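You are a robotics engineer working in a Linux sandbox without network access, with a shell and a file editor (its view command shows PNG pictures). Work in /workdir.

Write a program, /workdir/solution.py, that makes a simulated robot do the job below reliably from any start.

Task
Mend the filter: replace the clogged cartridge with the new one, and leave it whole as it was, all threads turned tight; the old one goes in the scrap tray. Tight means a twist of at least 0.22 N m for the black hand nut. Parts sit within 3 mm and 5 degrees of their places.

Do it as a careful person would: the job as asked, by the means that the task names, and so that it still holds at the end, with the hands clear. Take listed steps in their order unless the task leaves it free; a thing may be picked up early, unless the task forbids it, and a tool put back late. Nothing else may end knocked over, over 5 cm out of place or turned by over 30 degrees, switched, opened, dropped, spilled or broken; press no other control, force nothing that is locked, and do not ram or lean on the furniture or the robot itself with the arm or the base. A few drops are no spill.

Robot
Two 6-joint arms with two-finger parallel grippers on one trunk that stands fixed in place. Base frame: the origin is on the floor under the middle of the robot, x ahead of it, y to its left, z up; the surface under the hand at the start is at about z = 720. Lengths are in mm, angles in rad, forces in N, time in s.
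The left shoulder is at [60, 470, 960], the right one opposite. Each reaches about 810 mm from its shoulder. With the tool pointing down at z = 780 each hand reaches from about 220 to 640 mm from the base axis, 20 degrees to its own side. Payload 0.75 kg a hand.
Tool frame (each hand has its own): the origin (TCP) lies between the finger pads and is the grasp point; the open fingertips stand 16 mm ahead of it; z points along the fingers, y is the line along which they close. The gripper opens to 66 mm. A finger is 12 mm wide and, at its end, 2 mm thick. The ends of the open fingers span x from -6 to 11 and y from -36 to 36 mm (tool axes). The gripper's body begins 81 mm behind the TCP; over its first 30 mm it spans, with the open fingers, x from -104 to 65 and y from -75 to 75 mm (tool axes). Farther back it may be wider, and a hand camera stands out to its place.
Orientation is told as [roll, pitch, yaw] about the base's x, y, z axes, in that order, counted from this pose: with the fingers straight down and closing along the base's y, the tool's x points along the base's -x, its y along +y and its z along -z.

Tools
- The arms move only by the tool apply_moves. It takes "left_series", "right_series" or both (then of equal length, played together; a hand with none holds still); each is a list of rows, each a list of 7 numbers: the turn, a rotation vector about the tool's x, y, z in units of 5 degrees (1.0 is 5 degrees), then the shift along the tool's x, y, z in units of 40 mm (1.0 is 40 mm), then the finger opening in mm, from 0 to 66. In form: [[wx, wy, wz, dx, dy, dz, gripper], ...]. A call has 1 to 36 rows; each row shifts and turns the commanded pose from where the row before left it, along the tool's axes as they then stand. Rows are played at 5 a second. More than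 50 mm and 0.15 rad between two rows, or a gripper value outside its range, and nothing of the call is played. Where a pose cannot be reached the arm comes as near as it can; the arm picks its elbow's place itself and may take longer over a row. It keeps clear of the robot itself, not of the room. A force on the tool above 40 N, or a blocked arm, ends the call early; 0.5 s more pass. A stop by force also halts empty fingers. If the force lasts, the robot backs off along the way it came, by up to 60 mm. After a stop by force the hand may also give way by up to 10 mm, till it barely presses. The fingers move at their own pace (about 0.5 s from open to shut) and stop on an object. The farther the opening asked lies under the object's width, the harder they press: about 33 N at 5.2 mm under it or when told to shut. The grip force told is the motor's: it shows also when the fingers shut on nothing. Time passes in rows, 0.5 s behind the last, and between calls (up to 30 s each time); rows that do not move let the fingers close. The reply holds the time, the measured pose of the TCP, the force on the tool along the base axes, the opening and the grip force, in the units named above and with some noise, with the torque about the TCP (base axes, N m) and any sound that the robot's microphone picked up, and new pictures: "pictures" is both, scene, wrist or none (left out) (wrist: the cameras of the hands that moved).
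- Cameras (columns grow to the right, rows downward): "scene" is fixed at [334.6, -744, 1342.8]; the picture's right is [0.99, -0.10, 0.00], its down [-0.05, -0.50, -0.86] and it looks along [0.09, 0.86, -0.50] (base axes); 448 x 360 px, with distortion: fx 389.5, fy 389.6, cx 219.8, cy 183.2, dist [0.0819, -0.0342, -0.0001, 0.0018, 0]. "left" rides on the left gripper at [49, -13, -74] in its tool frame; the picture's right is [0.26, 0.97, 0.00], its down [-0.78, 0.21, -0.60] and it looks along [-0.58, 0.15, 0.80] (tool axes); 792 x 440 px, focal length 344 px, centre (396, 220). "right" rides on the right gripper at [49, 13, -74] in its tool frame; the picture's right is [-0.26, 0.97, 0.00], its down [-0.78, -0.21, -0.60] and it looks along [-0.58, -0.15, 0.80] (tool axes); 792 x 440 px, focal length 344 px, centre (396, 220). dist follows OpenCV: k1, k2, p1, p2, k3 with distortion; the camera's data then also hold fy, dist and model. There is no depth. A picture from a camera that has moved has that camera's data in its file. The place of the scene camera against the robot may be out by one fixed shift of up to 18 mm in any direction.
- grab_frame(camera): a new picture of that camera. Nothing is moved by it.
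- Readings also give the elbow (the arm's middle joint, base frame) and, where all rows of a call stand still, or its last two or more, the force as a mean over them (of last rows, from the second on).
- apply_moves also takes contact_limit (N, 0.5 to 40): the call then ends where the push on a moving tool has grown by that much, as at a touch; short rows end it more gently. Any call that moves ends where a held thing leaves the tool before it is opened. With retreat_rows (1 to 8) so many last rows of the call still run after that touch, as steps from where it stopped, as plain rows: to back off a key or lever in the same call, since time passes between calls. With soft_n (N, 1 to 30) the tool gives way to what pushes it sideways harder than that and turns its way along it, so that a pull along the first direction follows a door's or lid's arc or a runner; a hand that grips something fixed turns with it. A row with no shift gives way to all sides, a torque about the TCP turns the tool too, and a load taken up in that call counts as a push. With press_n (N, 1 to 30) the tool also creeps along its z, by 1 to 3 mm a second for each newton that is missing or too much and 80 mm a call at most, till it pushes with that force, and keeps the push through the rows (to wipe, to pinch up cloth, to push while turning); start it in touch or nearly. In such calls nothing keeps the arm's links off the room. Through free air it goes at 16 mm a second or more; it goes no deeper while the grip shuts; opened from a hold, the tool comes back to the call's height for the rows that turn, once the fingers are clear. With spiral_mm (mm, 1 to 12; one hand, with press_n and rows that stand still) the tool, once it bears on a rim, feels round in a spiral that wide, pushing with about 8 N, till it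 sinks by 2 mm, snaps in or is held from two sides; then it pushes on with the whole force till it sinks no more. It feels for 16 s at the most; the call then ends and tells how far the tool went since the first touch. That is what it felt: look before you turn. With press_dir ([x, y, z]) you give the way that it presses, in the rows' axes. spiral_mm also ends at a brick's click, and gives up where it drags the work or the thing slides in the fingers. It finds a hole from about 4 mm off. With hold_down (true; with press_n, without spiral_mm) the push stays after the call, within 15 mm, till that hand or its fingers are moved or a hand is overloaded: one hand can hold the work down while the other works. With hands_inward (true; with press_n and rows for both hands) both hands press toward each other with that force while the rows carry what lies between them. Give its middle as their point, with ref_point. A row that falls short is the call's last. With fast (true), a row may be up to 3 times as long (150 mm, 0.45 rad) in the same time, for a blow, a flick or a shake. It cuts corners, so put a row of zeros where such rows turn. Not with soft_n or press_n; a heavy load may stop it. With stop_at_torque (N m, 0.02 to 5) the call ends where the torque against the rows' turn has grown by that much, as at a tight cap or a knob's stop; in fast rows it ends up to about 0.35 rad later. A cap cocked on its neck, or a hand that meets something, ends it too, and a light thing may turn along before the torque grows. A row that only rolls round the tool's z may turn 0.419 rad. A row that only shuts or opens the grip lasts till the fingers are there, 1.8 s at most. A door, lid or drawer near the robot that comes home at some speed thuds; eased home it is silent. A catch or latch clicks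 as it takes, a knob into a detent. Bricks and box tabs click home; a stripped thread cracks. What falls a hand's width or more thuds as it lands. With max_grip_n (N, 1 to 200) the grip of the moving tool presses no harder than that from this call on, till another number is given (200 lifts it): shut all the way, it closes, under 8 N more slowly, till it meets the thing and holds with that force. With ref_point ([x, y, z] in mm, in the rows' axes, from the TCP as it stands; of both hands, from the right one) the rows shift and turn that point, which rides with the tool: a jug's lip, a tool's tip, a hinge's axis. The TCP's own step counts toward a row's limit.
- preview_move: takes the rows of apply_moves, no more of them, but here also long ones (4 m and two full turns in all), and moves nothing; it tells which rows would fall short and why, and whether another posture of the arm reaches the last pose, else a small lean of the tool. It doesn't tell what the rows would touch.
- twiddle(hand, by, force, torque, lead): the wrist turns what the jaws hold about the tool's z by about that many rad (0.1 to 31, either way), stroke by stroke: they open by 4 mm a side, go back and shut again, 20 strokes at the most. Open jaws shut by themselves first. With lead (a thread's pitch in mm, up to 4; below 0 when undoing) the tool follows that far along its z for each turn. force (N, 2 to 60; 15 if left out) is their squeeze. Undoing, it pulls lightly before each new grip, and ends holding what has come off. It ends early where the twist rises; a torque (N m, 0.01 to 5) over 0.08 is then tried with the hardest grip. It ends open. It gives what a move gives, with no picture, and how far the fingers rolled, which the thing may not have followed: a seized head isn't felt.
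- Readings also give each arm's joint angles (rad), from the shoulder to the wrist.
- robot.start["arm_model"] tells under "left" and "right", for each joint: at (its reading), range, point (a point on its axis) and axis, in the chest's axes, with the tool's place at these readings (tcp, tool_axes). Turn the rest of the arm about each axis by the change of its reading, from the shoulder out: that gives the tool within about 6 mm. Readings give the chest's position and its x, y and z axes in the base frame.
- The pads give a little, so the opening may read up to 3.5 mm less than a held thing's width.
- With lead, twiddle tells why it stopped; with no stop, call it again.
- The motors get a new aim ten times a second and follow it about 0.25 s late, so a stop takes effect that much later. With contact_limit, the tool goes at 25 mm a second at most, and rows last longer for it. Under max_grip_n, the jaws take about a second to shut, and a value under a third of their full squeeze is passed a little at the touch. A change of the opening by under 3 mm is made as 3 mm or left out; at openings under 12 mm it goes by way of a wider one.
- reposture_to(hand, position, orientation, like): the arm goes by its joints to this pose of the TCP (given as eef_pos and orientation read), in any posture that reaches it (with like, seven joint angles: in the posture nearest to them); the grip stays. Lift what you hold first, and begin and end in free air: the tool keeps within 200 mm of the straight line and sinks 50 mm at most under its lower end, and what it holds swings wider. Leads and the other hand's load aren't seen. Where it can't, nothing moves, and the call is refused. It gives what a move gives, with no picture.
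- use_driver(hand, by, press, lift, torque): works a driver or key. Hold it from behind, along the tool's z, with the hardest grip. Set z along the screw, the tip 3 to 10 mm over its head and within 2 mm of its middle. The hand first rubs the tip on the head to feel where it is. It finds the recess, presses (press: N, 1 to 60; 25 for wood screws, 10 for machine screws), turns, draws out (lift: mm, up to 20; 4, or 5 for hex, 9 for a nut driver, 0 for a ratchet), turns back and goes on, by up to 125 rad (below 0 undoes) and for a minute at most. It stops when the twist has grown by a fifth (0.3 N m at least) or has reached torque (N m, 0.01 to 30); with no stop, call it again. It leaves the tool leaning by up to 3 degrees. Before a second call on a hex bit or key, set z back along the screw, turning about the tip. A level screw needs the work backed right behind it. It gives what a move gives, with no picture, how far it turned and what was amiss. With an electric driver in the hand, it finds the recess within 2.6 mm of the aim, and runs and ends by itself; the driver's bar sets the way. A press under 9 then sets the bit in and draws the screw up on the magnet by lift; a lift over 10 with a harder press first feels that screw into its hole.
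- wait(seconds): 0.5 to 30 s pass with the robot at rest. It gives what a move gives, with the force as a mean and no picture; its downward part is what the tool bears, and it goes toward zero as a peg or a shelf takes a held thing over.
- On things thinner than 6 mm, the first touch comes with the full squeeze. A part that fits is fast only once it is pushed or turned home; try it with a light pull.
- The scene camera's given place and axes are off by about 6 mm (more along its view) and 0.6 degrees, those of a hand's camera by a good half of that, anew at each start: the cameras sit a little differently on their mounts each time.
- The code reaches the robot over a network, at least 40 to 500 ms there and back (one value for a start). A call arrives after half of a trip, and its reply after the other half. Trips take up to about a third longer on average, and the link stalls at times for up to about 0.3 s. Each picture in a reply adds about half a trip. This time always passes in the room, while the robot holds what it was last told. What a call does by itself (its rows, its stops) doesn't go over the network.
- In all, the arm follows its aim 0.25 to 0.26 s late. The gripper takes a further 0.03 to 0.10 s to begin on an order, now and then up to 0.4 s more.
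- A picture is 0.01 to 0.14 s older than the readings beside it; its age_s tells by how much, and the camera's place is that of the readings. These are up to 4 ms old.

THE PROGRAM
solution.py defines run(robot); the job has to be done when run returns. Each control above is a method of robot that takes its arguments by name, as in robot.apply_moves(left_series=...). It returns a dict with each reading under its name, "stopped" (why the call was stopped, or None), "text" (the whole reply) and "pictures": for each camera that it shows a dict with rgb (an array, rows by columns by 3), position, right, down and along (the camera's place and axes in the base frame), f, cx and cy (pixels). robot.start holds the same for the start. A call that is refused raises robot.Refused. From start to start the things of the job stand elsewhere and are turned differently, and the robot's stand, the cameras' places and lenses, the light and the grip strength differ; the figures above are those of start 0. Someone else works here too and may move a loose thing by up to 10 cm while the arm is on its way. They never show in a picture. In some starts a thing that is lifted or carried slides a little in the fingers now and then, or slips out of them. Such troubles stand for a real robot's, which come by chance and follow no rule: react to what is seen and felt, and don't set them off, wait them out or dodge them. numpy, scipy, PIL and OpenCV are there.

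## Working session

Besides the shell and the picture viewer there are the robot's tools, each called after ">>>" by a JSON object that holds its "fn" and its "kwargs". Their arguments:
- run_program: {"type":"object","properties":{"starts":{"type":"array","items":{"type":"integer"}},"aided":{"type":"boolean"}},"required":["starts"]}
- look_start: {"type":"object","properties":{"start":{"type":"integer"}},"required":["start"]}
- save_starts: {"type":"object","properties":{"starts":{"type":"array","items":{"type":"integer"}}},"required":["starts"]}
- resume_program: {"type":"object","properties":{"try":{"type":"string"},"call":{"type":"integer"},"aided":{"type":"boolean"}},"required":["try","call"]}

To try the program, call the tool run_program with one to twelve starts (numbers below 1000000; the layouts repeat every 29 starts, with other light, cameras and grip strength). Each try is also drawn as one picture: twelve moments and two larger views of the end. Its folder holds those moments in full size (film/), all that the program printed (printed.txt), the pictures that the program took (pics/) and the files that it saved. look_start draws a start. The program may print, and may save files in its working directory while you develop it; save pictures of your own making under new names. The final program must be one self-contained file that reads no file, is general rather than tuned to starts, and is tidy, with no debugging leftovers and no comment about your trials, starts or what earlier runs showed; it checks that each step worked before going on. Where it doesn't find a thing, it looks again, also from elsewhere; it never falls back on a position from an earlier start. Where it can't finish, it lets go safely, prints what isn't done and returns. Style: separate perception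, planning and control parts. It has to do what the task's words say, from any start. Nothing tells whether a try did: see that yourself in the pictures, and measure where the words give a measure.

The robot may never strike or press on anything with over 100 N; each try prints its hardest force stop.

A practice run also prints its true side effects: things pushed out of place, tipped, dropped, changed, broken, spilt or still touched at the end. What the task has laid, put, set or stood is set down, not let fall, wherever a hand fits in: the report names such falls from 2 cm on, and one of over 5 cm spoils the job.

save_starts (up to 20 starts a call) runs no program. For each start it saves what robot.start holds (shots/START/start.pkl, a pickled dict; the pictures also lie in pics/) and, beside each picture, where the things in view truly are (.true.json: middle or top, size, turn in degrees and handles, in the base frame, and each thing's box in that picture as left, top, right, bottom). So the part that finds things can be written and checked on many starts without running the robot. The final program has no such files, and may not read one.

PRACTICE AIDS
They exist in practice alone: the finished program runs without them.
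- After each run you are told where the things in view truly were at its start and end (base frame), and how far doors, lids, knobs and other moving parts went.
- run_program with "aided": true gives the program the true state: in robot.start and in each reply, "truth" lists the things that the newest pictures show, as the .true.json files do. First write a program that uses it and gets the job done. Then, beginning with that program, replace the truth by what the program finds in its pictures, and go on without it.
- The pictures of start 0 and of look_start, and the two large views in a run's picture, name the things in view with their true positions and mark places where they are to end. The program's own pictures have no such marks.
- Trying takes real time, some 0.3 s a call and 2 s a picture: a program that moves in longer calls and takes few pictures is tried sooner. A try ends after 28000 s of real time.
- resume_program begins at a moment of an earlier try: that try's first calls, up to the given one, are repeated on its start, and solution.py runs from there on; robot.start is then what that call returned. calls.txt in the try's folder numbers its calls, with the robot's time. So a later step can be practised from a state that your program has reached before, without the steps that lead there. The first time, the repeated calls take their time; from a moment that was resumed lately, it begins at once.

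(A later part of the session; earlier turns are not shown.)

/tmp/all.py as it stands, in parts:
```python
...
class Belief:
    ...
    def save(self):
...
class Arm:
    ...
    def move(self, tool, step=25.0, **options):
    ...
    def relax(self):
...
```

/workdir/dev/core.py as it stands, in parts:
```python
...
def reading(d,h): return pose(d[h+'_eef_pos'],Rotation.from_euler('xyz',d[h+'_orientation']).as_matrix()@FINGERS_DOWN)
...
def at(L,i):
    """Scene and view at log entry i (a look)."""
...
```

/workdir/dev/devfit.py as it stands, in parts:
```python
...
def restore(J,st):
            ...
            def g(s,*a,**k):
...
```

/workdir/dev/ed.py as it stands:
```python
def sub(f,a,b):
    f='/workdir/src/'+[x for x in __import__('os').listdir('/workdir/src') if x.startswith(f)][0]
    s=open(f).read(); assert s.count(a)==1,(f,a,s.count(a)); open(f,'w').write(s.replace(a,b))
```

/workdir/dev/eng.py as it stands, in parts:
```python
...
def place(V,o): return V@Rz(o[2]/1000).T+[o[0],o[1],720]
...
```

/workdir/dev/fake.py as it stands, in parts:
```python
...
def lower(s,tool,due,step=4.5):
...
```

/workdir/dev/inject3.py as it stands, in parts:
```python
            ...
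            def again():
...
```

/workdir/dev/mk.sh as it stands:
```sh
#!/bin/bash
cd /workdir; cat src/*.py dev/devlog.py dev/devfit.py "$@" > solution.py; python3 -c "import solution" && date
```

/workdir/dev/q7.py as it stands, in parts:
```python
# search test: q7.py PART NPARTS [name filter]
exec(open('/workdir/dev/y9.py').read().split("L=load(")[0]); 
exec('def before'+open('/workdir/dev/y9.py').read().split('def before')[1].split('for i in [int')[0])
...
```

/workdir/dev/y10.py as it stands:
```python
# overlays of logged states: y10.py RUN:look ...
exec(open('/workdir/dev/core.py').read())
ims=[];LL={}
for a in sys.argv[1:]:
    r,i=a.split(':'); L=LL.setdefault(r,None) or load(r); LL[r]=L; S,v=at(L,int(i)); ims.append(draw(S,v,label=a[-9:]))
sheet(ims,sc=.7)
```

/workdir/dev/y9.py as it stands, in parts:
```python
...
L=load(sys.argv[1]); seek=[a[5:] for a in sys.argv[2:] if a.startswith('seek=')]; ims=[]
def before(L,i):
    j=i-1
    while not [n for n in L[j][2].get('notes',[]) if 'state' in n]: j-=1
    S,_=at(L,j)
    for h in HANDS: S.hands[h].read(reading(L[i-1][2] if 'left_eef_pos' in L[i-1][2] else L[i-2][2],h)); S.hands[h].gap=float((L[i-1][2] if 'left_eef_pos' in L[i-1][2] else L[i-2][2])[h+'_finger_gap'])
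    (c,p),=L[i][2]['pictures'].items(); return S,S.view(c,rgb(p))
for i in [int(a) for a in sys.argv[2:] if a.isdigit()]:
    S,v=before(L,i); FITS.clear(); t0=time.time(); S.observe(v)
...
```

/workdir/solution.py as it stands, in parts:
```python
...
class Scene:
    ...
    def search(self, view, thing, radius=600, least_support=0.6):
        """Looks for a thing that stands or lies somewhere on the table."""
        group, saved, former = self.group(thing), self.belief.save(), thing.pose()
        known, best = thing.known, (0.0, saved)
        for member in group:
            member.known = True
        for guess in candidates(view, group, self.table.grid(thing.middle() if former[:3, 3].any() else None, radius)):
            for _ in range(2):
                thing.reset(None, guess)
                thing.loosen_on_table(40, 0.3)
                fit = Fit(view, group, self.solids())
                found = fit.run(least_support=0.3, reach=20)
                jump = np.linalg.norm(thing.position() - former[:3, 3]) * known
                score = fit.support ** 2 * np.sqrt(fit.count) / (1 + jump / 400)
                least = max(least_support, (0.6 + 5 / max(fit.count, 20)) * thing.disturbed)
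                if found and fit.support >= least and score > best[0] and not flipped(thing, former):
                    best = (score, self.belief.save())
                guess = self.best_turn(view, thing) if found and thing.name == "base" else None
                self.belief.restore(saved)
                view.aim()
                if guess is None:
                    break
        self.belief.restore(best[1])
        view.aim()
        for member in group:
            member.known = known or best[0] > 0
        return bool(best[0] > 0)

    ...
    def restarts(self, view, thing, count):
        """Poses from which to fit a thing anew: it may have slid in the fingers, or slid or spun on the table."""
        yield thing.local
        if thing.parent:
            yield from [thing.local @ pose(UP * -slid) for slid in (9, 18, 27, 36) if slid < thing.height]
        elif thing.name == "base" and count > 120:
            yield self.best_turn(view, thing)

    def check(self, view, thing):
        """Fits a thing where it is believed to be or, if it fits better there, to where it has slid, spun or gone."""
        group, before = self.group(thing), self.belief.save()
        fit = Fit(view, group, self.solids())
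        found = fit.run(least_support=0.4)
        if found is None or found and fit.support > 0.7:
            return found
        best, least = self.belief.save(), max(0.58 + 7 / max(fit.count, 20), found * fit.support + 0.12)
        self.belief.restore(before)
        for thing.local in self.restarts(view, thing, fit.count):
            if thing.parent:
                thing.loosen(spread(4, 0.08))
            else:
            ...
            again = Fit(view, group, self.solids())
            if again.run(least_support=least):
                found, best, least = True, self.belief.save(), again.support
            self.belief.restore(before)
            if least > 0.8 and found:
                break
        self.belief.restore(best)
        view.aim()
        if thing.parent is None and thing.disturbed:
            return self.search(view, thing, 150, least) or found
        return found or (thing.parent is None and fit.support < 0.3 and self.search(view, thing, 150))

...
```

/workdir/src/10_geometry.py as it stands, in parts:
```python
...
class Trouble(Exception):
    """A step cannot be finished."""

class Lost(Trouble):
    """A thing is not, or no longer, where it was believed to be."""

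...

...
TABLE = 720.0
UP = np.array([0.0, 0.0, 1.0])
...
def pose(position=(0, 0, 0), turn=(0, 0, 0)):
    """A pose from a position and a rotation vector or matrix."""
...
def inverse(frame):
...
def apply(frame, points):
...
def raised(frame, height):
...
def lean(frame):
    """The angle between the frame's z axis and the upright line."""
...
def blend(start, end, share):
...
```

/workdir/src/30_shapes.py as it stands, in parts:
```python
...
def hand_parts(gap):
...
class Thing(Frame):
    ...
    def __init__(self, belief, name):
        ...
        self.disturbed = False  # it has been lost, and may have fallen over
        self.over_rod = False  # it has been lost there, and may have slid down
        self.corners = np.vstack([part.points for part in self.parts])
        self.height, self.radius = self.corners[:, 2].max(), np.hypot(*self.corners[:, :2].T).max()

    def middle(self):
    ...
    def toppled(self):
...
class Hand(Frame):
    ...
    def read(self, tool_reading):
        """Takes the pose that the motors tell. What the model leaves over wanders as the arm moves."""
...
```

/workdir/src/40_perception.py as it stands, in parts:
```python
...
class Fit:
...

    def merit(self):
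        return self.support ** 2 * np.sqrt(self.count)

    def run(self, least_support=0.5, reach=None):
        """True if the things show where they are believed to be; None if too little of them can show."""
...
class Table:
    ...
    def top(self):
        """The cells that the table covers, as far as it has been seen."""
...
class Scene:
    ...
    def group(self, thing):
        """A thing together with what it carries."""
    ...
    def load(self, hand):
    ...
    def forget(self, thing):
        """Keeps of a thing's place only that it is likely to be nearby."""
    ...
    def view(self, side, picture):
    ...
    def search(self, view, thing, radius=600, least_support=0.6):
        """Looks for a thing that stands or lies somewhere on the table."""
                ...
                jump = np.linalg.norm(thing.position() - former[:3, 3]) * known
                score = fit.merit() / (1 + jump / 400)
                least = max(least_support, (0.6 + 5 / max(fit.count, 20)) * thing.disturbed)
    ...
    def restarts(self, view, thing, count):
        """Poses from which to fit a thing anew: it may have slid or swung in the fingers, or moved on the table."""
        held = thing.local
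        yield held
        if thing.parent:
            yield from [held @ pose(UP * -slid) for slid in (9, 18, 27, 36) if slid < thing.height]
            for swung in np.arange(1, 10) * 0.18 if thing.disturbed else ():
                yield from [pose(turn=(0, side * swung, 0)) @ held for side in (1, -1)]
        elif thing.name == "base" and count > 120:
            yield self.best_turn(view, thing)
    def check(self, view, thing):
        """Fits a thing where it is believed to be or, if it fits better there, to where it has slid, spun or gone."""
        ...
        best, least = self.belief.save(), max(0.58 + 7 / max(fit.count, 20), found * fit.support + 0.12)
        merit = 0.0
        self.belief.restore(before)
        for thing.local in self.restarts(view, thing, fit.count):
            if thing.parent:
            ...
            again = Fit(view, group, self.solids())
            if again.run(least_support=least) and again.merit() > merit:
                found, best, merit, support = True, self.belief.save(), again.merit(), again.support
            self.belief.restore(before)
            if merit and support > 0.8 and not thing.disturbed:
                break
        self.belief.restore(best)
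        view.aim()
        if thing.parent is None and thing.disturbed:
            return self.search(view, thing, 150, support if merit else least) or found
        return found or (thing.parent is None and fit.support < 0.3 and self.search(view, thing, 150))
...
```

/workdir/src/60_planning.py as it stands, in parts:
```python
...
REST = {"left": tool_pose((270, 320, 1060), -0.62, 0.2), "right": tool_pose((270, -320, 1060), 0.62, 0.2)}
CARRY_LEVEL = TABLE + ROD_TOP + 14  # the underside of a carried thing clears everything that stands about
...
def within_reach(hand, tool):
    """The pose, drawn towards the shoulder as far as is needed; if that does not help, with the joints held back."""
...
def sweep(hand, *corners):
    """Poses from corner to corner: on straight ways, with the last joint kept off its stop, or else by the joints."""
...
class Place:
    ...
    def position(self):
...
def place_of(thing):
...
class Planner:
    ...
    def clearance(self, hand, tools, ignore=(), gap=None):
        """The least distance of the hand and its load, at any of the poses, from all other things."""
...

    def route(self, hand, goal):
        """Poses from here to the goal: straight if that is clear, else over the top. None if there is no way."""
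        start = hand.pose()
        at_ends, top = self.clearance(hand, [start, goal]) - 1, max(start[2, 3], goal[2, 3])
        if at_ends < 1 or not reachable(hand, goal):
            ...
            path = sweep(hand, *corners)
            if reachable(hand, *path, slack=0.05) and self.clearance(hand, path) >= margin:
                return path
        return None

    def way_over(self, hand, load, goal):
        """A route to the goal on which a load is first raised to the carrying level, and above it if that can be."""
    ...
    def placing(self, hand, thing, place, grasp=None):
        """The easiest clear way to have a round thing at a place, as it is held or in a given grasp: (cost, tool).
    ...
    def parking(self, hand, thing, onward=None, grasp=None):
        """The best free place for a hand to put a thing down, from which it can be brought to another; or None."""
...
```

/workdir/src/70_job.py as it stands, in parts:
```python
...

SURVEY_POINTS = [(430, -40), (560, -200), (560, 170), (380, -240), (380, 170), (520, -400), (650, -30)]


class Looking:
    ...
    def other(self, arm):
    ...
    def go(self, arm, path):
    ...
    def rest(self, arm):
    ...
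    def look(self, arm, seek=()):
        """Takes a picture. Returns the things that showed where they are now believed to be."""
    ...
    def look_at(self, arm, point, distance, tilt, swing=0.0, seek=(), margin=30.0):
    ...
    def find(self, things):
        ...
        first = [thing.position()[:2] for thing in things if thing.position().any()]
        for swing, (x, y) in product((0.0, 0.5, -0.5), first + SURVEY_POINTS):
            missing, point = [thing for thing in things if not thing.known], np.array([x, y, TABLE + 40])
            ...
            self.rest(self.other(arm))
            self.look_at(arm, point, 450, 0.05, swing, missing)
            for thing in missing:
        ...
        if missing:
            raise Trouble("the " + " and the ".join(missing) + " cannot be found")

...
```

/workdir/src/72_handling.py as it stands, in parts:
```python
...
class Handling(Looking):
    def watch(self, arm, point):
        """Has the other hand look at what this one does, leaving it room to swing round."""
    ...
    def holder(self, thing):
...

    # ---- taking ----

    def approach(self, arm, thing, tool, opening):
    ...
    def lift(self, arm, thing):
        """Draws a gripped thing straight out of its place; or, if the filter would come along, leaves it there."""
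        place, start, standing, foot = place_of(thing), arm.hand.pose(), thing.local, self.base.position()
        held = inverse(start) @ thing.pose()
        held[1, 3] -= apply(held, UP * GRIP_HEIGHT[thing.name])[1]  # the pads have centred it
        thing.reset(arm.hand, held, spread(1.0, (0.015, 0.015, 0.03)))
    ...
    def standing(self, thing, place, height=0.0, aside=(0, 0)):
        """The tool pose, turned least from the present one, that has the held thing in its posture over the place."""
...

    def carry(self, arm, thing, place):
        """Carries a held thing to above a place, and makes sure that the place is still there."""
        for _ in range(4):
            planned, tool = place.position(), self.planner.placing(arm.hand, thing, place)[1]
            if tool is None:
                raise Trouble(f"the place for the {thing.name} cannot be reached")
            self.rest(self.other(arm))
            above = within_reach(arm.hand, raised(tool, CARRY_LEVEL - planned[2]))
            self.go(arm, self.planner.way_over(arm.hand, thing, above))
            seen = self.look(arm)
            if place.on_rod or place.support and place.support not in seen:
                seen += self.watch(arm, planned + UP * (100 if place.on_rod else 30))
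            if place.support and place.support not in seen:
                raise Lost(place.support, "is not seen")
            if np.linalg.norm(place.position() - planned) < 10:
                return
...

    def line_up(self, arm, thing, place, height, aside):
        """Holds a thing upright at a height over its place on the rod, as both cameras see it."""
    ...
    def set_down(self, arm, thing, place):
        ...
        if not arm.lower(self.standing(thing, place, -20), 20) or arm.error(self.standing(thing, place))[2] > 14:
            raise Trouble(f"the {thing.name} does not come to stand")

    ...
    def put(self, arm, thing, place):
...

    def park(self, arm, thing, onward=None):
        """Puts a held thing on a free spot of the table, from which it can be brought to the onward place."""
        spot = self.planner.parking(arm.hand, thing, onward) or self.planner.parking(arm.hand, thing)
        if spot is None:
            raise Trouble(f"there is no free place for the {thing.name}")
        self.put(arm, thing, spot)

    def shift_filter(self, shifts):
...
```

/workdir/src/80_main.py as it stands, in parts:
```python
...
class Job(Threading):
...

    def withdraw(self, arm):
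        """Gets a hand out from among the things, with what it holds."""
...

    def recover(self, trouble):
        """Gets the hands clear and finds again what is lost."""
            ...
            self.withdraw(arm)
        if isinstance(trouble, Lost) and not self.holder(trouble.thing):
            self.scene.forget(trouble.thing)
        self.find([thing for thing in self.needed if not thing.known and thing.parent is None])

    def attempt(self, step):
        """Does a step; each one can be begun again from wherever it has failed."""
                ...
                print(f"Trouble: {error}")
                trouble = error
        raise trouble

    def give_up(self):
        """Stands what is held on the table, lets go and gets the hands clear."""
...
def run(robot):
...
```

View /workdir/dev/m.png

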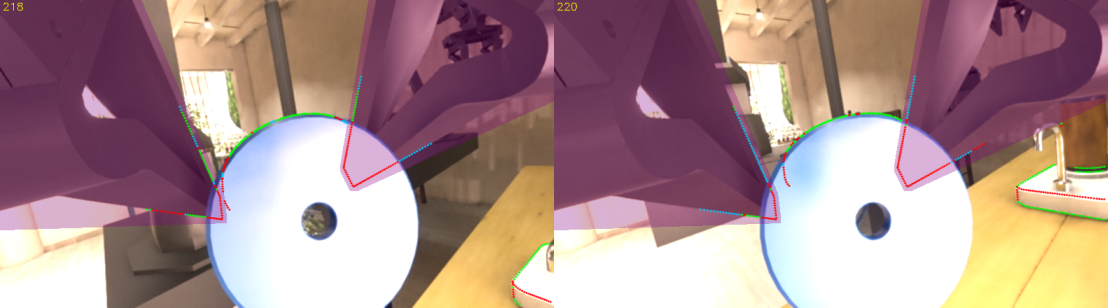

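```bash
cd /workdir; export OMP_NUM_THREADS=1; python3 - <<'E'
exec(open('/workdir/dev/ed.py').read())
sub('40','''            for swung in np.arange(1, 10) * 0.18 if thing.disturbed else ():
''','''            for swung in np.arange(1, 10) * 0.18 if thing.disturbed and thing.parent is not view.hand else ():
''')
sub('72','''            self.go(arm, self.planner.way_over(arm.hand, thing, above))
            seen = self.look(arm)
''','''            self.go(arm, self.planner.way_over(arm.hand, thing, above))
            if thing.disturbed:  # picked up lying, it can swing about the pads; that shows only from the side
                self.watch(arm, thing.middle())
            seen = self.look(arm)
            if lean(inverse(thing.pose()) @ above @ held) > 0.3:
                raise Trouble(f"the {thing.name} has turned in the fingers")
''')
sub('72','''            planned, tool = place.position(), self.planner.placing(arm.hand, thing, place)[1]
            if tool is None:
                raise Trouble(f"the place for the {thing.name} cannot be reached")
            self.rest''','''            planned, held, tool = place.position(), thing.local, self.planner.placing(arm.hand, thing, place)[1]
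            if tool is None:
                raise Trouble(f"the place for the {thing.name} cannot be reached")
            self.rest''')
sub('72','''lean(inverse(thing.pose()) @ above @ held) > 0.3''','''lean(inverse(held) @ thing.local) > 0.3''')
sub('10','''class Lost(Trouble):''','''class Missing(Trouble):
    """A thing cannot be found, from whichever side it is sought."""


class Lost(Trouble):''')
sub('70','''        for swing, (x, y) in product((0.0, 0.5, -0.5), first + SURVEY_POINTS):''','''        for (distance, swing), (x, y) in product(SURVEY_ROUNDS, first + SURVEY_POINTS):''')
sub('70','''self.look_at(arm, point, 450, 0.05, swing, missing)''','''self.look_at(arm, point, distance, 0.05, swing, missing)''')
sub('70','''            raise Trouble("the " + " and the ".join(missing) + " cannot be found")''','''            raise Missing("the " + " and the ".join(missing) + " cannot be found")''')
sub('70','''(520, -400), (650, -30)]
''','''(520, -400), (650, -30)]
SURVEY_ROUNDS = [(450, 0.0), (450, 0.5), (450, -0.5), (370, 0.25), (370, -0.25)]  # distance and swing of the camera
''')
sub('80','''                trouble = error
        raise trouble''','''                trouble = error
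            if isinstance(trouble, Missing):
                break
        raise trouble''')
E
cat dev/snap.py; cat dev/exp.py | head -30; sed -n 216,220p runs/044_start3014/calls.txt | cut -c1-150
```

```text
# usage: snap.py RUN INDEX  -> dev/snapdata.py holding the state at that look
exec(open('/workdir/dev/core.py').read())
import base64,zlib
L=load(sys.argv[1]); i=int(sys.argv[2]); st=[n['state'] for n in L[i][2]['notes'] if 'state' in n][-1]
if 'depths' not in st:
    T=table_at(L,i+1); st['bare']=T.bare; st['depths']=T.depths
def plain(x):
    if isinstance(x,np.ndarray): return ('nd',x.tolist(),str(x.dtype))
    if isinstance(x,np.generic): return x.item()
    if isinstance(x,dict): return {k:plain(v) for k,v in x.items()}
    if isinstance(x,(list,tuple)): return [plain(v) for v in x]
    return x
open('/workdir/dev/snapdata.py','w').write('''import base64,zlib
def unplain(x):
    if isinstance(x,tuple): return np.array(x[1],x[2])
    if isinstance(x,dict): return {k:unplain(v) for k,v in x.items()}
    if isinstance(x,list): return [unplain(v) for v in x]
    return x
SNAP=unplain(pickle.loads(zlib.decompress(base64.b64decode(%r))))
'''%base64.b64encode(zlib.compress(pickle.dumps(plain(st),2))))
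cv2.imwrite('/workdir/dev/bare.png',cv2.resize(st['bare'].astype(np.uint8)*255,None,fx=5,fy=5,interpolation=0))
def tr(J,word):
    for k in range(len(J.rig.robot.log)-1,0,-1):
        for t in J.rig.robot.log[k][2].get('truth') or []:
            if word in t['name'] and 'centre' in t: return '%s t%s'%(t['centre'],t.get('tilt'))
_nu=Handling.nudge
def _nudge(s,t):
    try: _nu(s,t)
    finally: print('The nudge #%d est'%len(s.rig.robot.log),t.middle(),'true',tr(s,'housing'))
Handling.nudge=_nudge
def resumed(J):
    J.first_turn=J.base.pose()[:3,:3]; J.needed=[J.base,J.housing,J.nut,J.new]
    try: J.attempt(J.fit_housing)
    except Trouble as e: print('Not',e)
216 506.9 s apply_moves
217 509.2 s apply_moves
218 509.6 s grab_frame
219 513.6 s apply_moves
220 514.0 s grab_frame
```

```bash
cd /workdir; export OMP_NUM_THREADS=1; python3 dev/snap.py 044_start3014 218; cat > dev/exp.py <<'E'
def resumed(J):
    J.first_turn=J.base.pose()[:3,:3]
    try:
        for st in (J.remove_housing,J.scrap_old,J.fit_new,J.fit_housing,J.fit_nut,J.put_back,J.clear_hands): J.attempt(st); print('The step',st.__name__)
    except Trouble as e: print('Not',e)
E
dev/mk.sh dev/snapdata.py dev/full.py dev/exp.py
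```

```text
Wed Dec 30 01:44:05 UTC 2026
```

>>> {"fn": "resume_program", "kwargs": {"try": "044_start3014", "call": 217, "aided": true}}

```text
start 3014: the program ran to its end; ended at 861 s after 147 calls; force stops 0; side effects: filter housing is still touched; picture: runs/045_start3014/film.png
truly, at the start (base frame, mm): water filter base middle [456.0, -157.0, 797.0], turned -98.0 degrees; new cartridge middle [687.0, -171.0, 770.0], turned 7.0 degrees; clear filter housing middle [454.0, -113.0, 805.0], turned -98.0 degrees; black hand nut middle [454.0, -113.0, 877.0], turned -98.0 degrees; clogged cartridge middle [454.0, -113.0, 804.0], turned -98.0 degrees; filter scrap top [610.0, 140.0, 724.0], turned -87.0 degrees; scrap tray middle [610.0, 140.0, 737.0], turned -87.0 degrees
truly, at the end (base frame, mm): water filter base middle [458.0, -158.0, 797.0], turned -98.0 degrees; new cartridge middle [687.0, -171.0, 770.0], turned 7.0 degrees; clear filter housing middle [444.0, -489.0, 767.0], turned 70.0 degrees; black hand nut middle [532.0, -358.0, 733.0], turned -94.0 degrees; clogged cartridge middle [454.0, -115.0, 804.0], turned -98.0 degrees; filter scrap top [610.0, 140.0, 724.0], turned -87.0 degrees; guava paste bar middle [510.0, -940.0, 730.0], turned -8.0 degrees
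settles [] calls 148 t 860.8
Trouble: the housing does not come to stand | Trouble: the housing does not come to stand | Trouble: the housing does not come to stand | Trouble: the housing does not come to stand | Trouble: the housing does not come to stand | Trouble: the housing does not come to stand | Trouble: the housing does not come to stand | Trouble: the housing does not come to stand | Not the housing does not come to stand
AT ['#13', '#33', '#51', '#70', '#89', '#107', '#128']
```

```bash
cd /workdir; export OMP_NUM_THREADS=1; head -24 runs/045_start3014/trace.txt | cut -c1-260; python3 dev/tr2.py 045 0 16 housing | cut -c1-200; python3 dev/y10.py 045:$(grep -m1 ' l ' runs/045_start3014/trace.txt | cut -d' ' -f1 | tr -d '#')
```

```text
#0 t509 > park right housing 
#0 t509 > carry right housing 
#3 l hous NO 47 0.20 0.2 | hous NO 43 0.14 0.9 | hous NO 37 0.20 0.5 | hous NO 40 0.12 1.4 | hous NO 42 0.11 0.3 | hous NO 56 0.15 2.3 | hous NO 45 0.28 0.8 | hous NO 42 0.26 1.1 | hous NO 56 0.16 0.3   [hous [ -63.2 -406.8  169.1] lean 0.2]
#4 r base 33 0.94 1.2 | hous NO 136 0.14 1.9 | hous NO 96 0.40 3.8 | hous NO 91 0.40 3.3 | hous NO 128 0.18 2.3 | hous NO 146 0.06 1.3 | hous NO 150 0.13 3.9   [hous [ -63.5 -407.5  169.2] lean 0.1]
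#4 t517 > set_down right housing 
#6 r base 88 0.95 1.2 | hous NO 140 0.11 2.1 | hous NO 118 0.24 2.4 | hous NO 94 0.41 3.4 | hous NO 126 0.19 2.4 | hous NO 140 0.04 1.0 | hous NO 146 0.14 4.0   [hous [ -16.4 -416.5   46.2] lean 0.0]
#13 lower  20.00 -> False [ 440.3 -529.4  794.5] Fz -0.9 Tz 0.01 gap 57.7 q5 -2.890 
Trouble: the housing does not come to stand
#13 t540 > recover 
#17 t548 > park right housing 
#17 t548 > carry right housing 
#21 l hous NO 45 0.18 0.5 | hous NO 46 0.19 0.8 | hous NO 39 0.17 0.3 | hous NO 38 0.17 1.1 | hous NO 55 0.13 3.2 | hous NO 54 0.13 2.9 | hous NO 50 0.21 0.4 | hous NO 42 0.28 0.8 | hous NO 52 0.21 1.5   [hous [ -64.2 -406.8  168. ] lean 0.1]
#22 r base 35 0.97 1.3 | hous NO 130 0.15 6.1 | hous NO 126 0.31 2.5 | hous NO 90 0.37 3.4 | hous NO 124 0.20 2.2 | hous NO 141 0.05 1.0 | hous NO 148 0.11 3.9   [hous [ -64.2 -407.3  168.3] lean 0.2]
#22 t562 > set_down right housing 
#24 r base 91 0.93 1.1 | hous NO 132 0.11 2.4 | hous NO 112 0.25 2.5 | hous NO 96 0.41 3.5 | hous NO 140 0.27 2.3 | hous NO 126 0.07 1.4 | hous NO 152 0.08 3.6   [hous [ -16.4 -414.9   45.2] lean 0.3]
#33 lower  20.00 -> False [ 439.3 -529.7  792.5] Fz -5.8 Tz -0.08 gap 57.7 q5 -2.889 
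Trouble: the housing does not come to stand
#33 t588 > recover 
#37 t596 > park right housing 
#37 t596 > carry right housing 
#41 l hous NO 48 0.18 0.3 | hous NO 44 0.24 1.6 | hous NO 42 0.29 1.1 | hous NO 42 0.28 2.3 | hous NO 57 0.23 3.1 | hous NO 51 0.38 2.1 | hous NO 53 0.21 1.2 | hous NO 46 0.23 0.9 | hous NO 51 0.21 1.7   [hous [ -21.  -392.6  168.5] lean 0.3]
#42 r base 171 0.84 1.6 | hous NO 132 0.03 3.3 | hous NO 135 0.18 3.5 | hous NO 86 0.40 3.3 | hous NO 125 0.18 2.8 | hous NO 137 0.05 0.8 | hous NO 128 0.07 0.7 | tray 65 0.89 1.3   [hous [ -21.  -393.   168.7] lean 0.3]
#42 t610 > set_down right housing 
#44 r base 95 0.62 0.4 | base NO 91 0.62 0.3 | hous NO 135 0.06 2.4 | hous NO 112 0.34 3.3 | hous NO 94 0.42 3.2 | hous NO 123 0.13 2.6 | hous NO 143 0.07 1.4 | hous NO 128 0.07 0.8 | nut 96 0.83 1.7   [hous [   2.6 -397.5   47. ] lean 0.0]
0 start
1 r n6 g0 pos [394 -519 981.] tilt 0.82 F [1 -0 0.] gap 57.7 
2 l n24 g66 pos [237 -171 1052.] tilt 0.76 F [4 -18 5.] gap 66.0 
3 look l T [371 -507 958.] y81 t78 est [393.6 -522.1 948.1] l0 h98 grasp [-0 -0 92.] z [7 0 -7.]
4 look r T [371 -507 958.] y81 t78 est [393.4 -522.9 948.2] l0 h83 grasp [-0 -0 92.] z [7 0 -7.]
5 r n9 g0 pos [441 -528 859.] tilt 0.82 F [-7 1 -1.] gap 57.7 
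6 look r T [419 -516 836.] y81 t78 est [440.5 -532 825.2] l0 h80 grasp [-0 -0 92.] z [7 0 -7.]
7 r n7 g0 pos [440 -527 821.] tilt 0.82 F [-7 2 -1.] gap 57.7 
8 r n4 g0 pos [440 -527 817.] tilt 0.82 F [-8 1 -1.] gap 57.7 
9 r n4 g0 pos [440 -527 813.] tilt 0.82 F [-4 2 -2.] gap 57.7 
10 r n4 g0 pos [440 -527 809.] tilt 0.82 F [-5 3 -1.] gap 57.7 
11 r n4 g0 pos [441 -527 804.] tilt 0.82 F [-0 0 -2.] gap 57.7 
12 r n4 g0 pos [440 -526 800.] tilt 0.82 F [2 -0 -2.] gap 57.7 
13 r n4 g0 pos [441 -527 796.] tilt 0.82 F [-5 2 -1.] gap 57.7 
14 reposture_to
15 l n2 g66 pos [238 -170 1052.] tilt 0.77 F [4 -14 6.] gap 66.0 
```

View /workdir/dev/m.png

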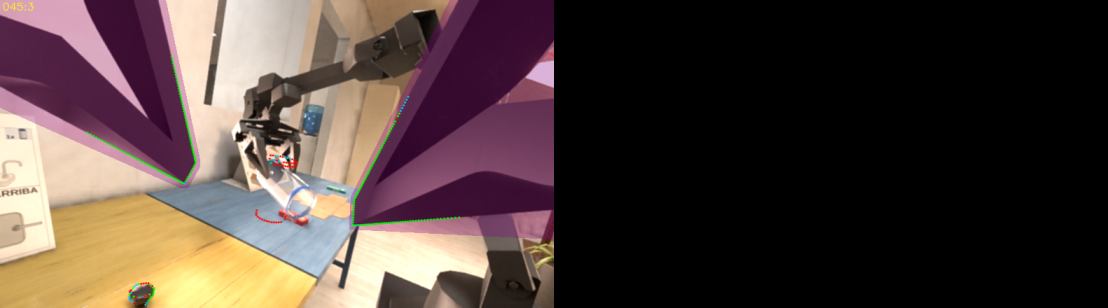

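```bash
cd /workdir; export OMP_NUM_THREADS=1; python3 - <<'E'
exec(open('/workdir/dev/ed.py').read())
sub('40','''        """Poses from which to fit a thing anew: it may have slid or swung in the fingers, or moved on the table."""
        held = thing.local
        yield held
        if thing.parent:
            yield from [held @ pose(UP * -slid) for slid in (9, 18, 27, 36) if slid < thing.height]
            for swung in np.arange(1, 10) * 0.18 if thing.disturbed and thing.parent is not view.hand else ():
                yield from [pose(turn=(0, side * swung, 0)) @ held for side in (1, -1)]
''','''        """Poses from which to fit a thing anew: it may have slid in the fingers, or slid or spun on the table."""
        first = thing.local
        yield first
        if thing.parent:
            yield from [first @ pose(UP * -slid) for slid in (9, 18, 27, 36) if slid < thing.height]
''')
sub('40','''        merit = 0.0
        self.belief.restore(before)
''','''        self.belief.restore(before)
''')
sub('40','''            if again.run(least_support=least) and again.merit() > merit:
                found, best, merit, support = True, self.belief.save(), again.merit(), again.support
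            self.belief.restore(before)
            if merit and support > 0.8 and not thing.disturbed:
                break
''','''            if again.run(least_support=least):
                found, best, least = True, self.belief.save(), again.support
            self.belief.restore(before)
            if least > 0.8 and found:
                break
''')
sub('40','''150, support if merit else least) or found''','''150, least) or found''')
sub('40','''                score = fit.merit() / (1 + jump / 400)''','''                score = fit.support ** 2 * np.sqrt(fit.count) / (1 + jump / 400)''')
sub('40','''    def merit(self):
        return self.support ** 2 * np.sqrt(self.count)

''','')
sub('30','''        self.over_rod = False  # it has been lost there, and may have slid down
''','''        self.over_rod = False  # it has been lost there, and may have slid down
        self.taken_lying = False  # so its weight can swing it about the pads
''')
s=open('/workdir/src/72_handling.py').read()
a=s.index('    def carry('); b=s.index('    def line_up(')
s=s[:a]+'''    def hover(self, arm, thing, place):
        """Moves a held thing to the carrying level over a place."""
        tool = self.planner.placing(arm.hand, thing, place)[1]
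        if tool is None:
            raise Trouble(f"the place for the {thing.name} cannot be reached")
        self.rest(self.other(arm))
        above = within_reach(arm.hand, raised(tool, CARRY_LEVEL - place.position()[2]))
        self.go(arm, self.planner.way_over(arm.hand, thing, above))

    def carry(self, arm, thing, place):
        """Carries a held thing to above a place, and makes sure that the place is still there."""
        for _ in range(4):
            planned = place.position()
            self.hover(arm, thing, place)
            seen = self.look(arm)
            if thing.taken_lying and thing not in seen:
                raise Lost(thing, "does not show as it was gripped")
            if place.on_rod or place.support and place.support not in seen:
                seen += self.watch(arm, planned + UP * (100 if place.on_rod else 30))
            if place.support and place.support not in seen:
                raise Lost(place.support, "is not seen")
            if np.linalg.norm(place.position() - planned) < 10:
                return
        raise Lost(place.support, "does not stay in its place")

'''+s[b:]
open('/workdir/src/72_handling.py','w').write(s)
sub('72','''            raise Trouble(f"the {thing.name} does not come to stand")''','''            raise Lost(thing, "does not come to stand")''')
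sub('72','''    def park(self, arm, thing, onward=None):
        """Puts a held thing on a free spot of the table, from which it can be brought to the onward place."""
        spot = self.planner.parking(arm.hand, thing, onward) or self.planner.parking(arm.hand, thing)
        if spot is None:
            raise Trouble(f"there is no free place for the {thing.name}")
        self.put(arm, thing, spot)
''','''    def free_spot(self, arm, thing, onward=None):
        spot = self.planner.parking(arm.hand, thing, onward) or self.planner.parking(arm.hand, thing)
        if spot is None:
            raise Trouble(f"there is no free place for the {thing.name}")
        return spot

    def park(self, arm, thing, onward=None):
        """Puts a held thing on a free spot of the table, from which it can be brought to the onward place."""
        self.put(arm, thing, self.free_spot(arm, thing, onward))

    def lay_down(self, arm, thing):
        """Lets a thing that has turned in the fingers down onto the table by touch alone, to be taken anew."""
        spot = self.free_spot(arm, thing)
        self.hover(arm, thing, spot)
        tool = self.standing(thing, spot)
        lowest = min(apply(tool, part.points)[:, 2].min() for part in hand_parts(66.0))
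        arm.move(raised(tool, TABLE + thing.height + 10 - tool[2, 3]))
        arm.lower(raised(tool, TABLE + 4 - lowest), 0)
        self.scene.forget(thing)
        arm.relax()
        self.withdraw(arm)
''')
sub('72','''        place, start, standing, foot = place_of(thing), arm.hand.pose(), thing.local, self.base.position()
''','''        place, start, standing, foot = place_of(thing), arm.hand.pose(), thing.local, self.base.position()
        thing.taken_lying = thing.toppled()
''')
s=open('/workdir/src/80_main.py').read()
a=s.index('    def withdraw('); b=s.index('    def recover(')
w=s[a:b]; open('/workdir/src/80_main.py','w').write(s[:a]+s[b:])
sub('72','''    # ---- taking ----
''',w+'''    # ---- taking ----
''')
sub('80','''        if isinstance(trouble, Lost) and not self.holder(trouble.thing):
            self.scene.forget(trouble.thing)
''','''        if isinstance(trouble, Lost) and self.holder(trouble.thing):
            self.lay_down(self.holder(trouble.thing), trouble.thing)
        elif isinstance(trouble, Lost):
            self.scene.forget(trouble.thing)
''')
E
cat > dev/exp.py <<'E'
def resumed(J):
    J.first_turn=J.base.pose()[:3,:3]; J.housing.taken_lying=True
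    try:
        for st in (J.remove_housing,J.scrap_old,J.fit_new,J.fit_housing,J.fit_nut,J.put_back,J.clear_hands): J.attempt(st); print('The step',st.__name__)
    except Trouble as e: print('Not',e)
E
dev/mk.sh dev/snapdata.py dev/full.py dev/exp.py
```

```text
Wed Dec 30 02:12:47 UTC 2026
```

```bash
cd /workdir; export OMP_NUM_THREADS=1; cat > dev/q21.py <<'E'
# is a thing that was picked up lying seen by its own camera at the end of the carry?
exec(open('/workdir/dev/y9.py').read().split("L=load(")[0]); 
exec('def before'+open('/workdir/dev/y9.py').read().split('def before')[1].split('for i in [int')[0])
import re
for d in sorted(glob.glob('/workdir/runs/04[0-4]*/log.pkl')):
    T=open(d.replace('log.pkl','trace.txt')).read().split('\n'); todo=[]
    for k,l in enumerate(T):
        if '> carry' in l:
            j=k
            while j>0 and '> lift' not in T[j]: j-=1
            m=[re.search(r'lean ([\d.]+)\]',x) for x in T[j:k]]; m=[float(x.group(1)) for x in m if x]
            if m and m[-1]>30 and re.match(r'#\d+ [lr] ',T[k+1]): todo.append(int(T[k+1].split()[0][1:]))
    if not todo: continue
    L=pickle.load(open(d,'rb')); out=[]
    for i in todo:
        S,v=before(L,i); t=S.load(v.hand)
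        if t is None: continue
        FITS.clear(); r=S.check(v,t); g=inverse(t.local); out.append('%d %s h%.0f l%.0f %s(%s)'%(i,t.name[:3],g[2,3],np.degrees(lean(t.pose())),r,FITS[0][4:] if FITS else ''))
    print(d.split('/')[-2],' | '.join(out))
E
python3 dev/q21.py
```

```text
041_start3002 276 new h74 l0 True(194 0.45 1.7) | 373 hou h21 l90 True( 188 0.69 1.6) | 416 hou h90 l1 True( 159 0.52 1.2)
041_start3003 257 new h51 l90 True(321 0.54 2.3) | 279 new h77 l0 True(191 0.82 0.8)
041_start3005 266 new h77 l1 True(194 0.77 0.7)
041_start3006 256 new h80 l0 False(NO 291 0.20 1.2) | 389 nut h24 l0 True(103 0.53 0.5)
041_start3007 309 hou h59 l90 True( 151 0.81 0.3) | 334 hou h91 l0 True( 162 0.75 1.3)
041_start3008 196 old h76 l90 True(322 0.84 1.1) | 223 old h50 l90 True(280 0.82 1.0) | 252 old h50 l90 True(282 0.71 1.1) | 281 old h76 l0 True(187 0.77 0.5)
043_start3004 31 hou h59 l90 True( 74 0.59 0.7) | 100 hou h91 l0 True( 170 0.64 1.0)
044_start3012 218 hou h93 l0 True( 140 0.68 2.5) | 267 hou h58 l89 True( 182 0.57 1.1) | 289 hou h93 l0 True( 151 0.70 0.8)
044_start3014 218 hou h92 l0 False( NO 137 0.18 0.9)
044_start3015 241 hou h58 l90 True( 196 0.84 0.2) | 264 hou h94 l0 True( 152 0.56 0.7)
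044_start3016 281 hou h92 l0 True( 156 0.75 0.7)
```

>>> {"fn": "resume_program", "kwargs": {"try": "044_start3014", "call": 217, "aided": true}}

```text
start 3014: the program ran to its end; ended at 1122 s after 310 calls; force stops 0; side effects: none; picture: runs/046_start3014/film.png
truly, at the start (base frame, mm): water filter base middle [456.0, -157.0, 797.0], turned -98.0 degrees; new cartridge middle [687.0, -171.0, 770.0], turned 7.0 degrees; clear filter housing middle [454.0, -113.0, 805.0], turned -98.0 degrees; black hand nut middle [454.0, -113.0, 877.0], turned -98.0 degrees; clogged cartridge middle [454.0, -113.0, 804.0], turned -98.0 degrees; filter scrap top [610.0, 140.0, 724.0], turned -87.0 degrees; scrap tray middle [610.0, 140.0, 737.0], turned -87.0 degrees
truly, at the end (base frame, mm): water filter base middle [452.0, -155.0, 797.0], turned -100.0 degrees; new cartridge middle [451.0, -112.0, 804.0], turned 101.0 degrees; clear filter housing middle [451.0, -111.0, 805.0], turned -95.0 degrees; black hand nut middle [451.0, -111.0, 877.0], turned 57.0 degrees; clogged cartridge middle [614.0, 140.0, 774.0], turned -71.0 degrees; filter scrap top [610.0, 140.0, 724.0], turned -87.0 degrees
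settles [13  4  4  3  1  4] calls 311 t 1121.9
Trouble: the housing does not show as it was gripped | The step remove_housing | The step scrap_old | The step fit_new | The step fit_housing | #302 twist 0.33 | #303 twist 0.54 | The step fit_nut | The step put_back | The step clear_hands
AT ['#2']
```

```bash
cd /workdir; export OMP_NUM_THREADS=1; sed -n 107,126p runs/044_start3018/trace.txt | cut -c1-170; python3 dev/tr2.py 044_start3018 250 290 housing | cut -c1-200
```

```text
#241 t560 > recover 
#248 l base 152 0.74 0.2 | nut 31 1.00 0.3 | new 64 0.83 0.2 | tray 86 0.83 0.2 | hous 58 0.54 0.3 | hous 63 0.86 0.8 | hous 59 0.77 1.0 | hous 64 0.86 1.1 | hous 56 0.47
#250 l base 202 0.81 0.9 | hous 65 0.78 2.1 | nut 22 0.91 0.4 | tray 111 0.73 0.3
#252 l base 231 0.86 0.4 | hous 94 0.74 2.5 | nut 33 1.00 0.2 | new 72 0.89 0.4 | tray 72 0.84 0.4
The found [386, 247, 749] t89 true [391, 248, 750] t90
#252 t594 > take housing 
#252 t594 > approach left housing  66.00
#255 l hous 123 0.40 1.8 | hous NO 110 0.35 1.4 | hous 83 0.65 0.6 | hous 83 0.64 0.9 | hous NO 81 0.25 0.4 | hous NO 81 0.20 1.5 | hous NO 76 0.11 0.4 | hous NO 76 0.09 
#257 l hous NO 149 0.40 1.3 | hous NO 143 0.41 1.1 | hous 104 0.46 2.8 | hous 105 0.56 3.3 | hous 104 0.48 3.1 | hous NO 68 0.11 0.6 | hous 60 0.31 1.8 | hous 104 0.50 3.
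    < approach False
#257 t612 > approach left housing  66.00
#260 l hous NO 105 0.00 0.0 | hous NO 106 0.00 0.0 | hous NO 50 0.04 0.3 | hous NO 40 0.00 0.0 | hous NO 85 0.03 0.1 | hous NO 55 0.07 0.1 | hous NO 90 0.01 0.1 | hous NO
Trouble: the housing is not seen
#260 t624 > recover 
Trouble: the left hand has no free way
#265 t636 > recover 
Trouble: the left hand has no free way
Not the left hand has no free way
250 look l T [391 248 750.] y13 t90 est [387.2 247.4 748.3] l91 h-76
251 l n22 g66 pos [346 354 965.] tilt 0.07 F [3 -0 2.] gap 66.1 
252 look l T [391 248 750.] y13 t90 est [386.4 246.6 749.4] l89 h103
253 reposture_to
254 l n35 g66 pos [357 362 832.] tilt 0.70 F [-1 -1 -2.] gap 66.1 
255 look l T [391 248 750.] y13 t90 est [387.5 242.1 749.3] l89 h103
256 l n6 g66 pos [369 313 784.] tilt 0.70 F [-4 -1 -0.] gap 66.1 
257 look l T [391 248 750.] y13 t90 est [362.2 355.2 752.5] l87 h103
258 reposture_to
259 l n8 g66 pos [347 421 795.] tilt 0.55 F [2 1 -1.] gap 66.1 
260 look l T [391 248 750.] y13 t90 est [362.1 355.2 752.5] l87 h103
261 reposture_to
262 l n2 g66 pos [347 421 795.] tilt 0.55 F [1 0 -1.] gap 66.1 
263 l n8 g66 pos [340 460 852.] tilt 0.55 F [2 1 -1.] gap 66.1 
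264 reposture_to
265 r n2 g66 pos [268 -314 1062.] tilt 0.22 F [0 0 -0.] gap 66.1 
266 reposture_to
267 l n2 g66 pos [340 460 852.] tilt 0.55 F [3 1 -1.] gap 66.1 
268 l n8 g66 pos [332 498 908.] tilt 0.55 F [-1 -2 -2.] gap 66.1 
269 reposture_to
270 r n2 g66 pos [268 -314 1062.] tilt 0.22 F [0 0 0.] gap 66.1 
```

```bash
cd /workdir; export OMP_NUM_THREADS=1; python3 - <<'E'
exec(open('/workdir/dev/ed.py').read())
sub('60','''    def route(self, hand, goal):
        """Poses from here to the goal: straight if that is clear, else over the top. None if there is no way."""
        start = hand.pose()
''','''    def way_out(self, hand):
        """Poses that lead up and away if the hand stands too close to something for a route to begin; else none."""
        here = hand.pose()
        for share in (0.15, 0.3, 0.45) if self.clearance(hand, [here]) < 2 else ():
            end = within_reach(hand, blend(raised(here, 250 * share), REST[hand.name], share))
            if self.clearance(hand, [end]) > 5:
                return sweep(hand, here, end)
        return []

    def route(self, hand, goal):
        """Poses from here to the goal: straight if that is clear, else over the top. None if there is no way."""
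        way_out = self.way_out(hand)
        start = way_out[-1] if way_out else hand.pose()
''')
sub('60','''self.clearance(hand, path) >= margin:
                return path
''','''self.clearance(hand, path) >= margin:
                return way_out + path
''')
E
cat > /tmp/t.py <<'E'
exec(open('/workdir/dev/core.py').read())
L=load('044_start3018'); S,v=at(L,260); h=S.hands['left']; S.forget(S.things['housing']); P=Planner(S)
for i in (263,268):
    h.read(reading(L[i][2],'left')); print(P.clearance(h,[h.pose()]),len(P.way_out(h)),P.route(h,REST['left']) is not None)
E
python3 /tmp/t.py; cat dev/fake.py | head -70 | cut -c1-200
```

```text
-33.05548877135061 6 True
-70.79090149884246 7 True
exec(open('/workdir/dev/core.py').read())
import traceback
def truth(n):
    T={}
    for f in glob.glob(f'/workdir/shots/{n}/pics/*.true.json'):
        for t in json.load(open(f))['things']: T[t['name']]=t
    return T
class Fake:
    class Refused(Exception): pass
    def __init__(s,n):
        s.start=pickle.load(open(f'/workdir/shots/{n}/start.pkl','rb')); s.T={h:reading(s.start,h) for h in HANDS}; s.gap=dict(left=66,right=66); s.n=0; s.rows=0; s.trace=[]
    def reply(s):
        s.n+=1; d=dict(stopped=None)
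        for h in HANDS:
            d[h+'_eef_pos']=s.T[h][:3,3]; d[h+'_orientation']=Rotation.from_matrix(s.T[h][:3,:3]@FINGERS_DOWN).as_euler('xyz'); d[h+'_finger_gap']=s.gap[h]; d[h+'_joint angles']=[0]*7; d[h+'_wrist_tor
        return d
    def reposture_to(s,**k): return s.reply()
    def apply_moves(s,**k):
        for h in HANDS:
            for r in k.get(h+'_series',[]):
                s.T[h]=s.T[h]@pose(np.array(r[3:6])*40,np.array(r[:3])*np.radians(5)); s.rows+=1; s.trace.append((h,s.T[h]))
                if r[6]>0: s.gap[h]=r[6]
        rl=sum(r[2] for h in HANDS for r in k.get(h+'_series',[]))*np.radians(5); s.tw=1. if 0.05<rl<0.21 else 0.
        d=s.reply()
        if k.get('stop_at_torque')==0.12 and s.J.nut_height()<1.5: d['stopped']='torque'
        return d
Arm.commanded=lambda s,j,lead=0,push=0: pose(SHOULDER[s.side])@forward(j)[0]
Arm.learn=lambda *a:None
def lower(s,tool,due,step=4.5):
    s.move(raised(tool,max(due,0))); return due>0
Arm.lower=lower
def grip(s,arm,thing):
    s.rig.robot.gap[arm.side]=WIDTH[thing.name]; arm.fingers(0)
    if not (thing is s.nut and thing.parent and s.log and s.log[-1].startswith('nut')): s.log.append('%s %s%.2f'%(thing.name[:3],arm.side[0],np.pi-lean(arm.hand.pose())))
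Handling.grip=grip
_lg=Handling.let_go
def lg(s,arm,thing):
    s.log.append('->%s'%('(%d,%d,l%.1f,t%.2f)'%(*thing.position()[:2],lean(thing.pose()),np.pi-lean(arm.hand.pose())) if not thing.parent else thing.parent.name)); _lg(s,arm,thing)
Handling.let_go=lg
def look(s,arm,seek=()):
    for t in s.scene.things.values(): t.known=True
    s.looks+=1; return list(s.scene.things.values())
Looking.look=look
_la=Looking.look_at
def la(s,arm,*a,**k):
    r=_la(s,arm,*a,**k)
    if not r: s.log.append('NOVIEW-'+arm.side[0])
    return r
Looking.look_at=la
_sl=Planner.shifting
def sl(s,shifts):
    r=_sl(s,shifts); print('   slide',r and (r[0].name,round(lean(r[1]),2),r[0].reading_for(r[1]).round(2).tolist(),r[2])); return r
Planner.shifting=sl
Looking.calibrate=lambda s:[(a.synchronise(),a.move(REST[a.side])) for a in s.arms.values()]
def setup(n):
    R=Fake(n); J=Job(R); T=truth(n); J.log=[]; J.looks=0; R.J=J
    b=T['water filter base']; y=np.radians(b['yaw']); J.base.reset(None,pose(np.array(b['centre'])-rot(UP*y)@[43.3,9,77],UP*y),spread(0,0))
    J.new.reset(None,pose(np.r_[T['new cartridge']['centre'][:2],TABLE]),spread(0,0))
    t=T['filter scrap']; J.tray.reset(None,pose(np.r_[t['top'][:2],TABLE],UP*np.radians(t['yaw'])),spread(0,0))
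    c=J.scene.table.cells; J.scene.table.depths[:]=700; J.scene.table.bare=(c[...,0]>285)&(c[...,0]<640)&(c[...,1]>-480)&(c[...,1]<380)
    return R,J
if __name__=='__main__':
  for n in map(int,sys.argv[1:]):
    try:
        R,J=setup(n); t0=time.time(); J.mend(); print(n,' '.join(J.log),'| calls',R.n,'rows',R.rows,'looks',J.looks,'cpu %.0f'%(time.time()-t0),flush=True)
    except Exception: print(n,J.log); traceback.print_exc()
```

```bash
cd /workdir; export OMP_NUM_THREADS=1; (python3 dev/fake.py $(seq 0 14) > /tmp/f_a.txt & python3 dev/fake.py $(seq 15 28) > /tmp/f_b.txt; wait); cat /tmp/f_?.txt | grep -c "is mended"; cat /tmp/f_?.txt | grep -i "trouble\|not done\|Error" | head; dev/mk.sh dev/full.py; cp -r src bak/src_1230b
```

```text
29
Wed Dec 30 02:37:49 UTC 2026
```

```bash
cd /workdir; ls runs | tail -3; cat src/*.py dev/devlog.py dev/devfit.py dev/full.py | cmp - solution.py && echo "solution.py is the logged full build"
```

```text
044_start3018
045_start3014
046_start3014
solution.py is the logged full build
```

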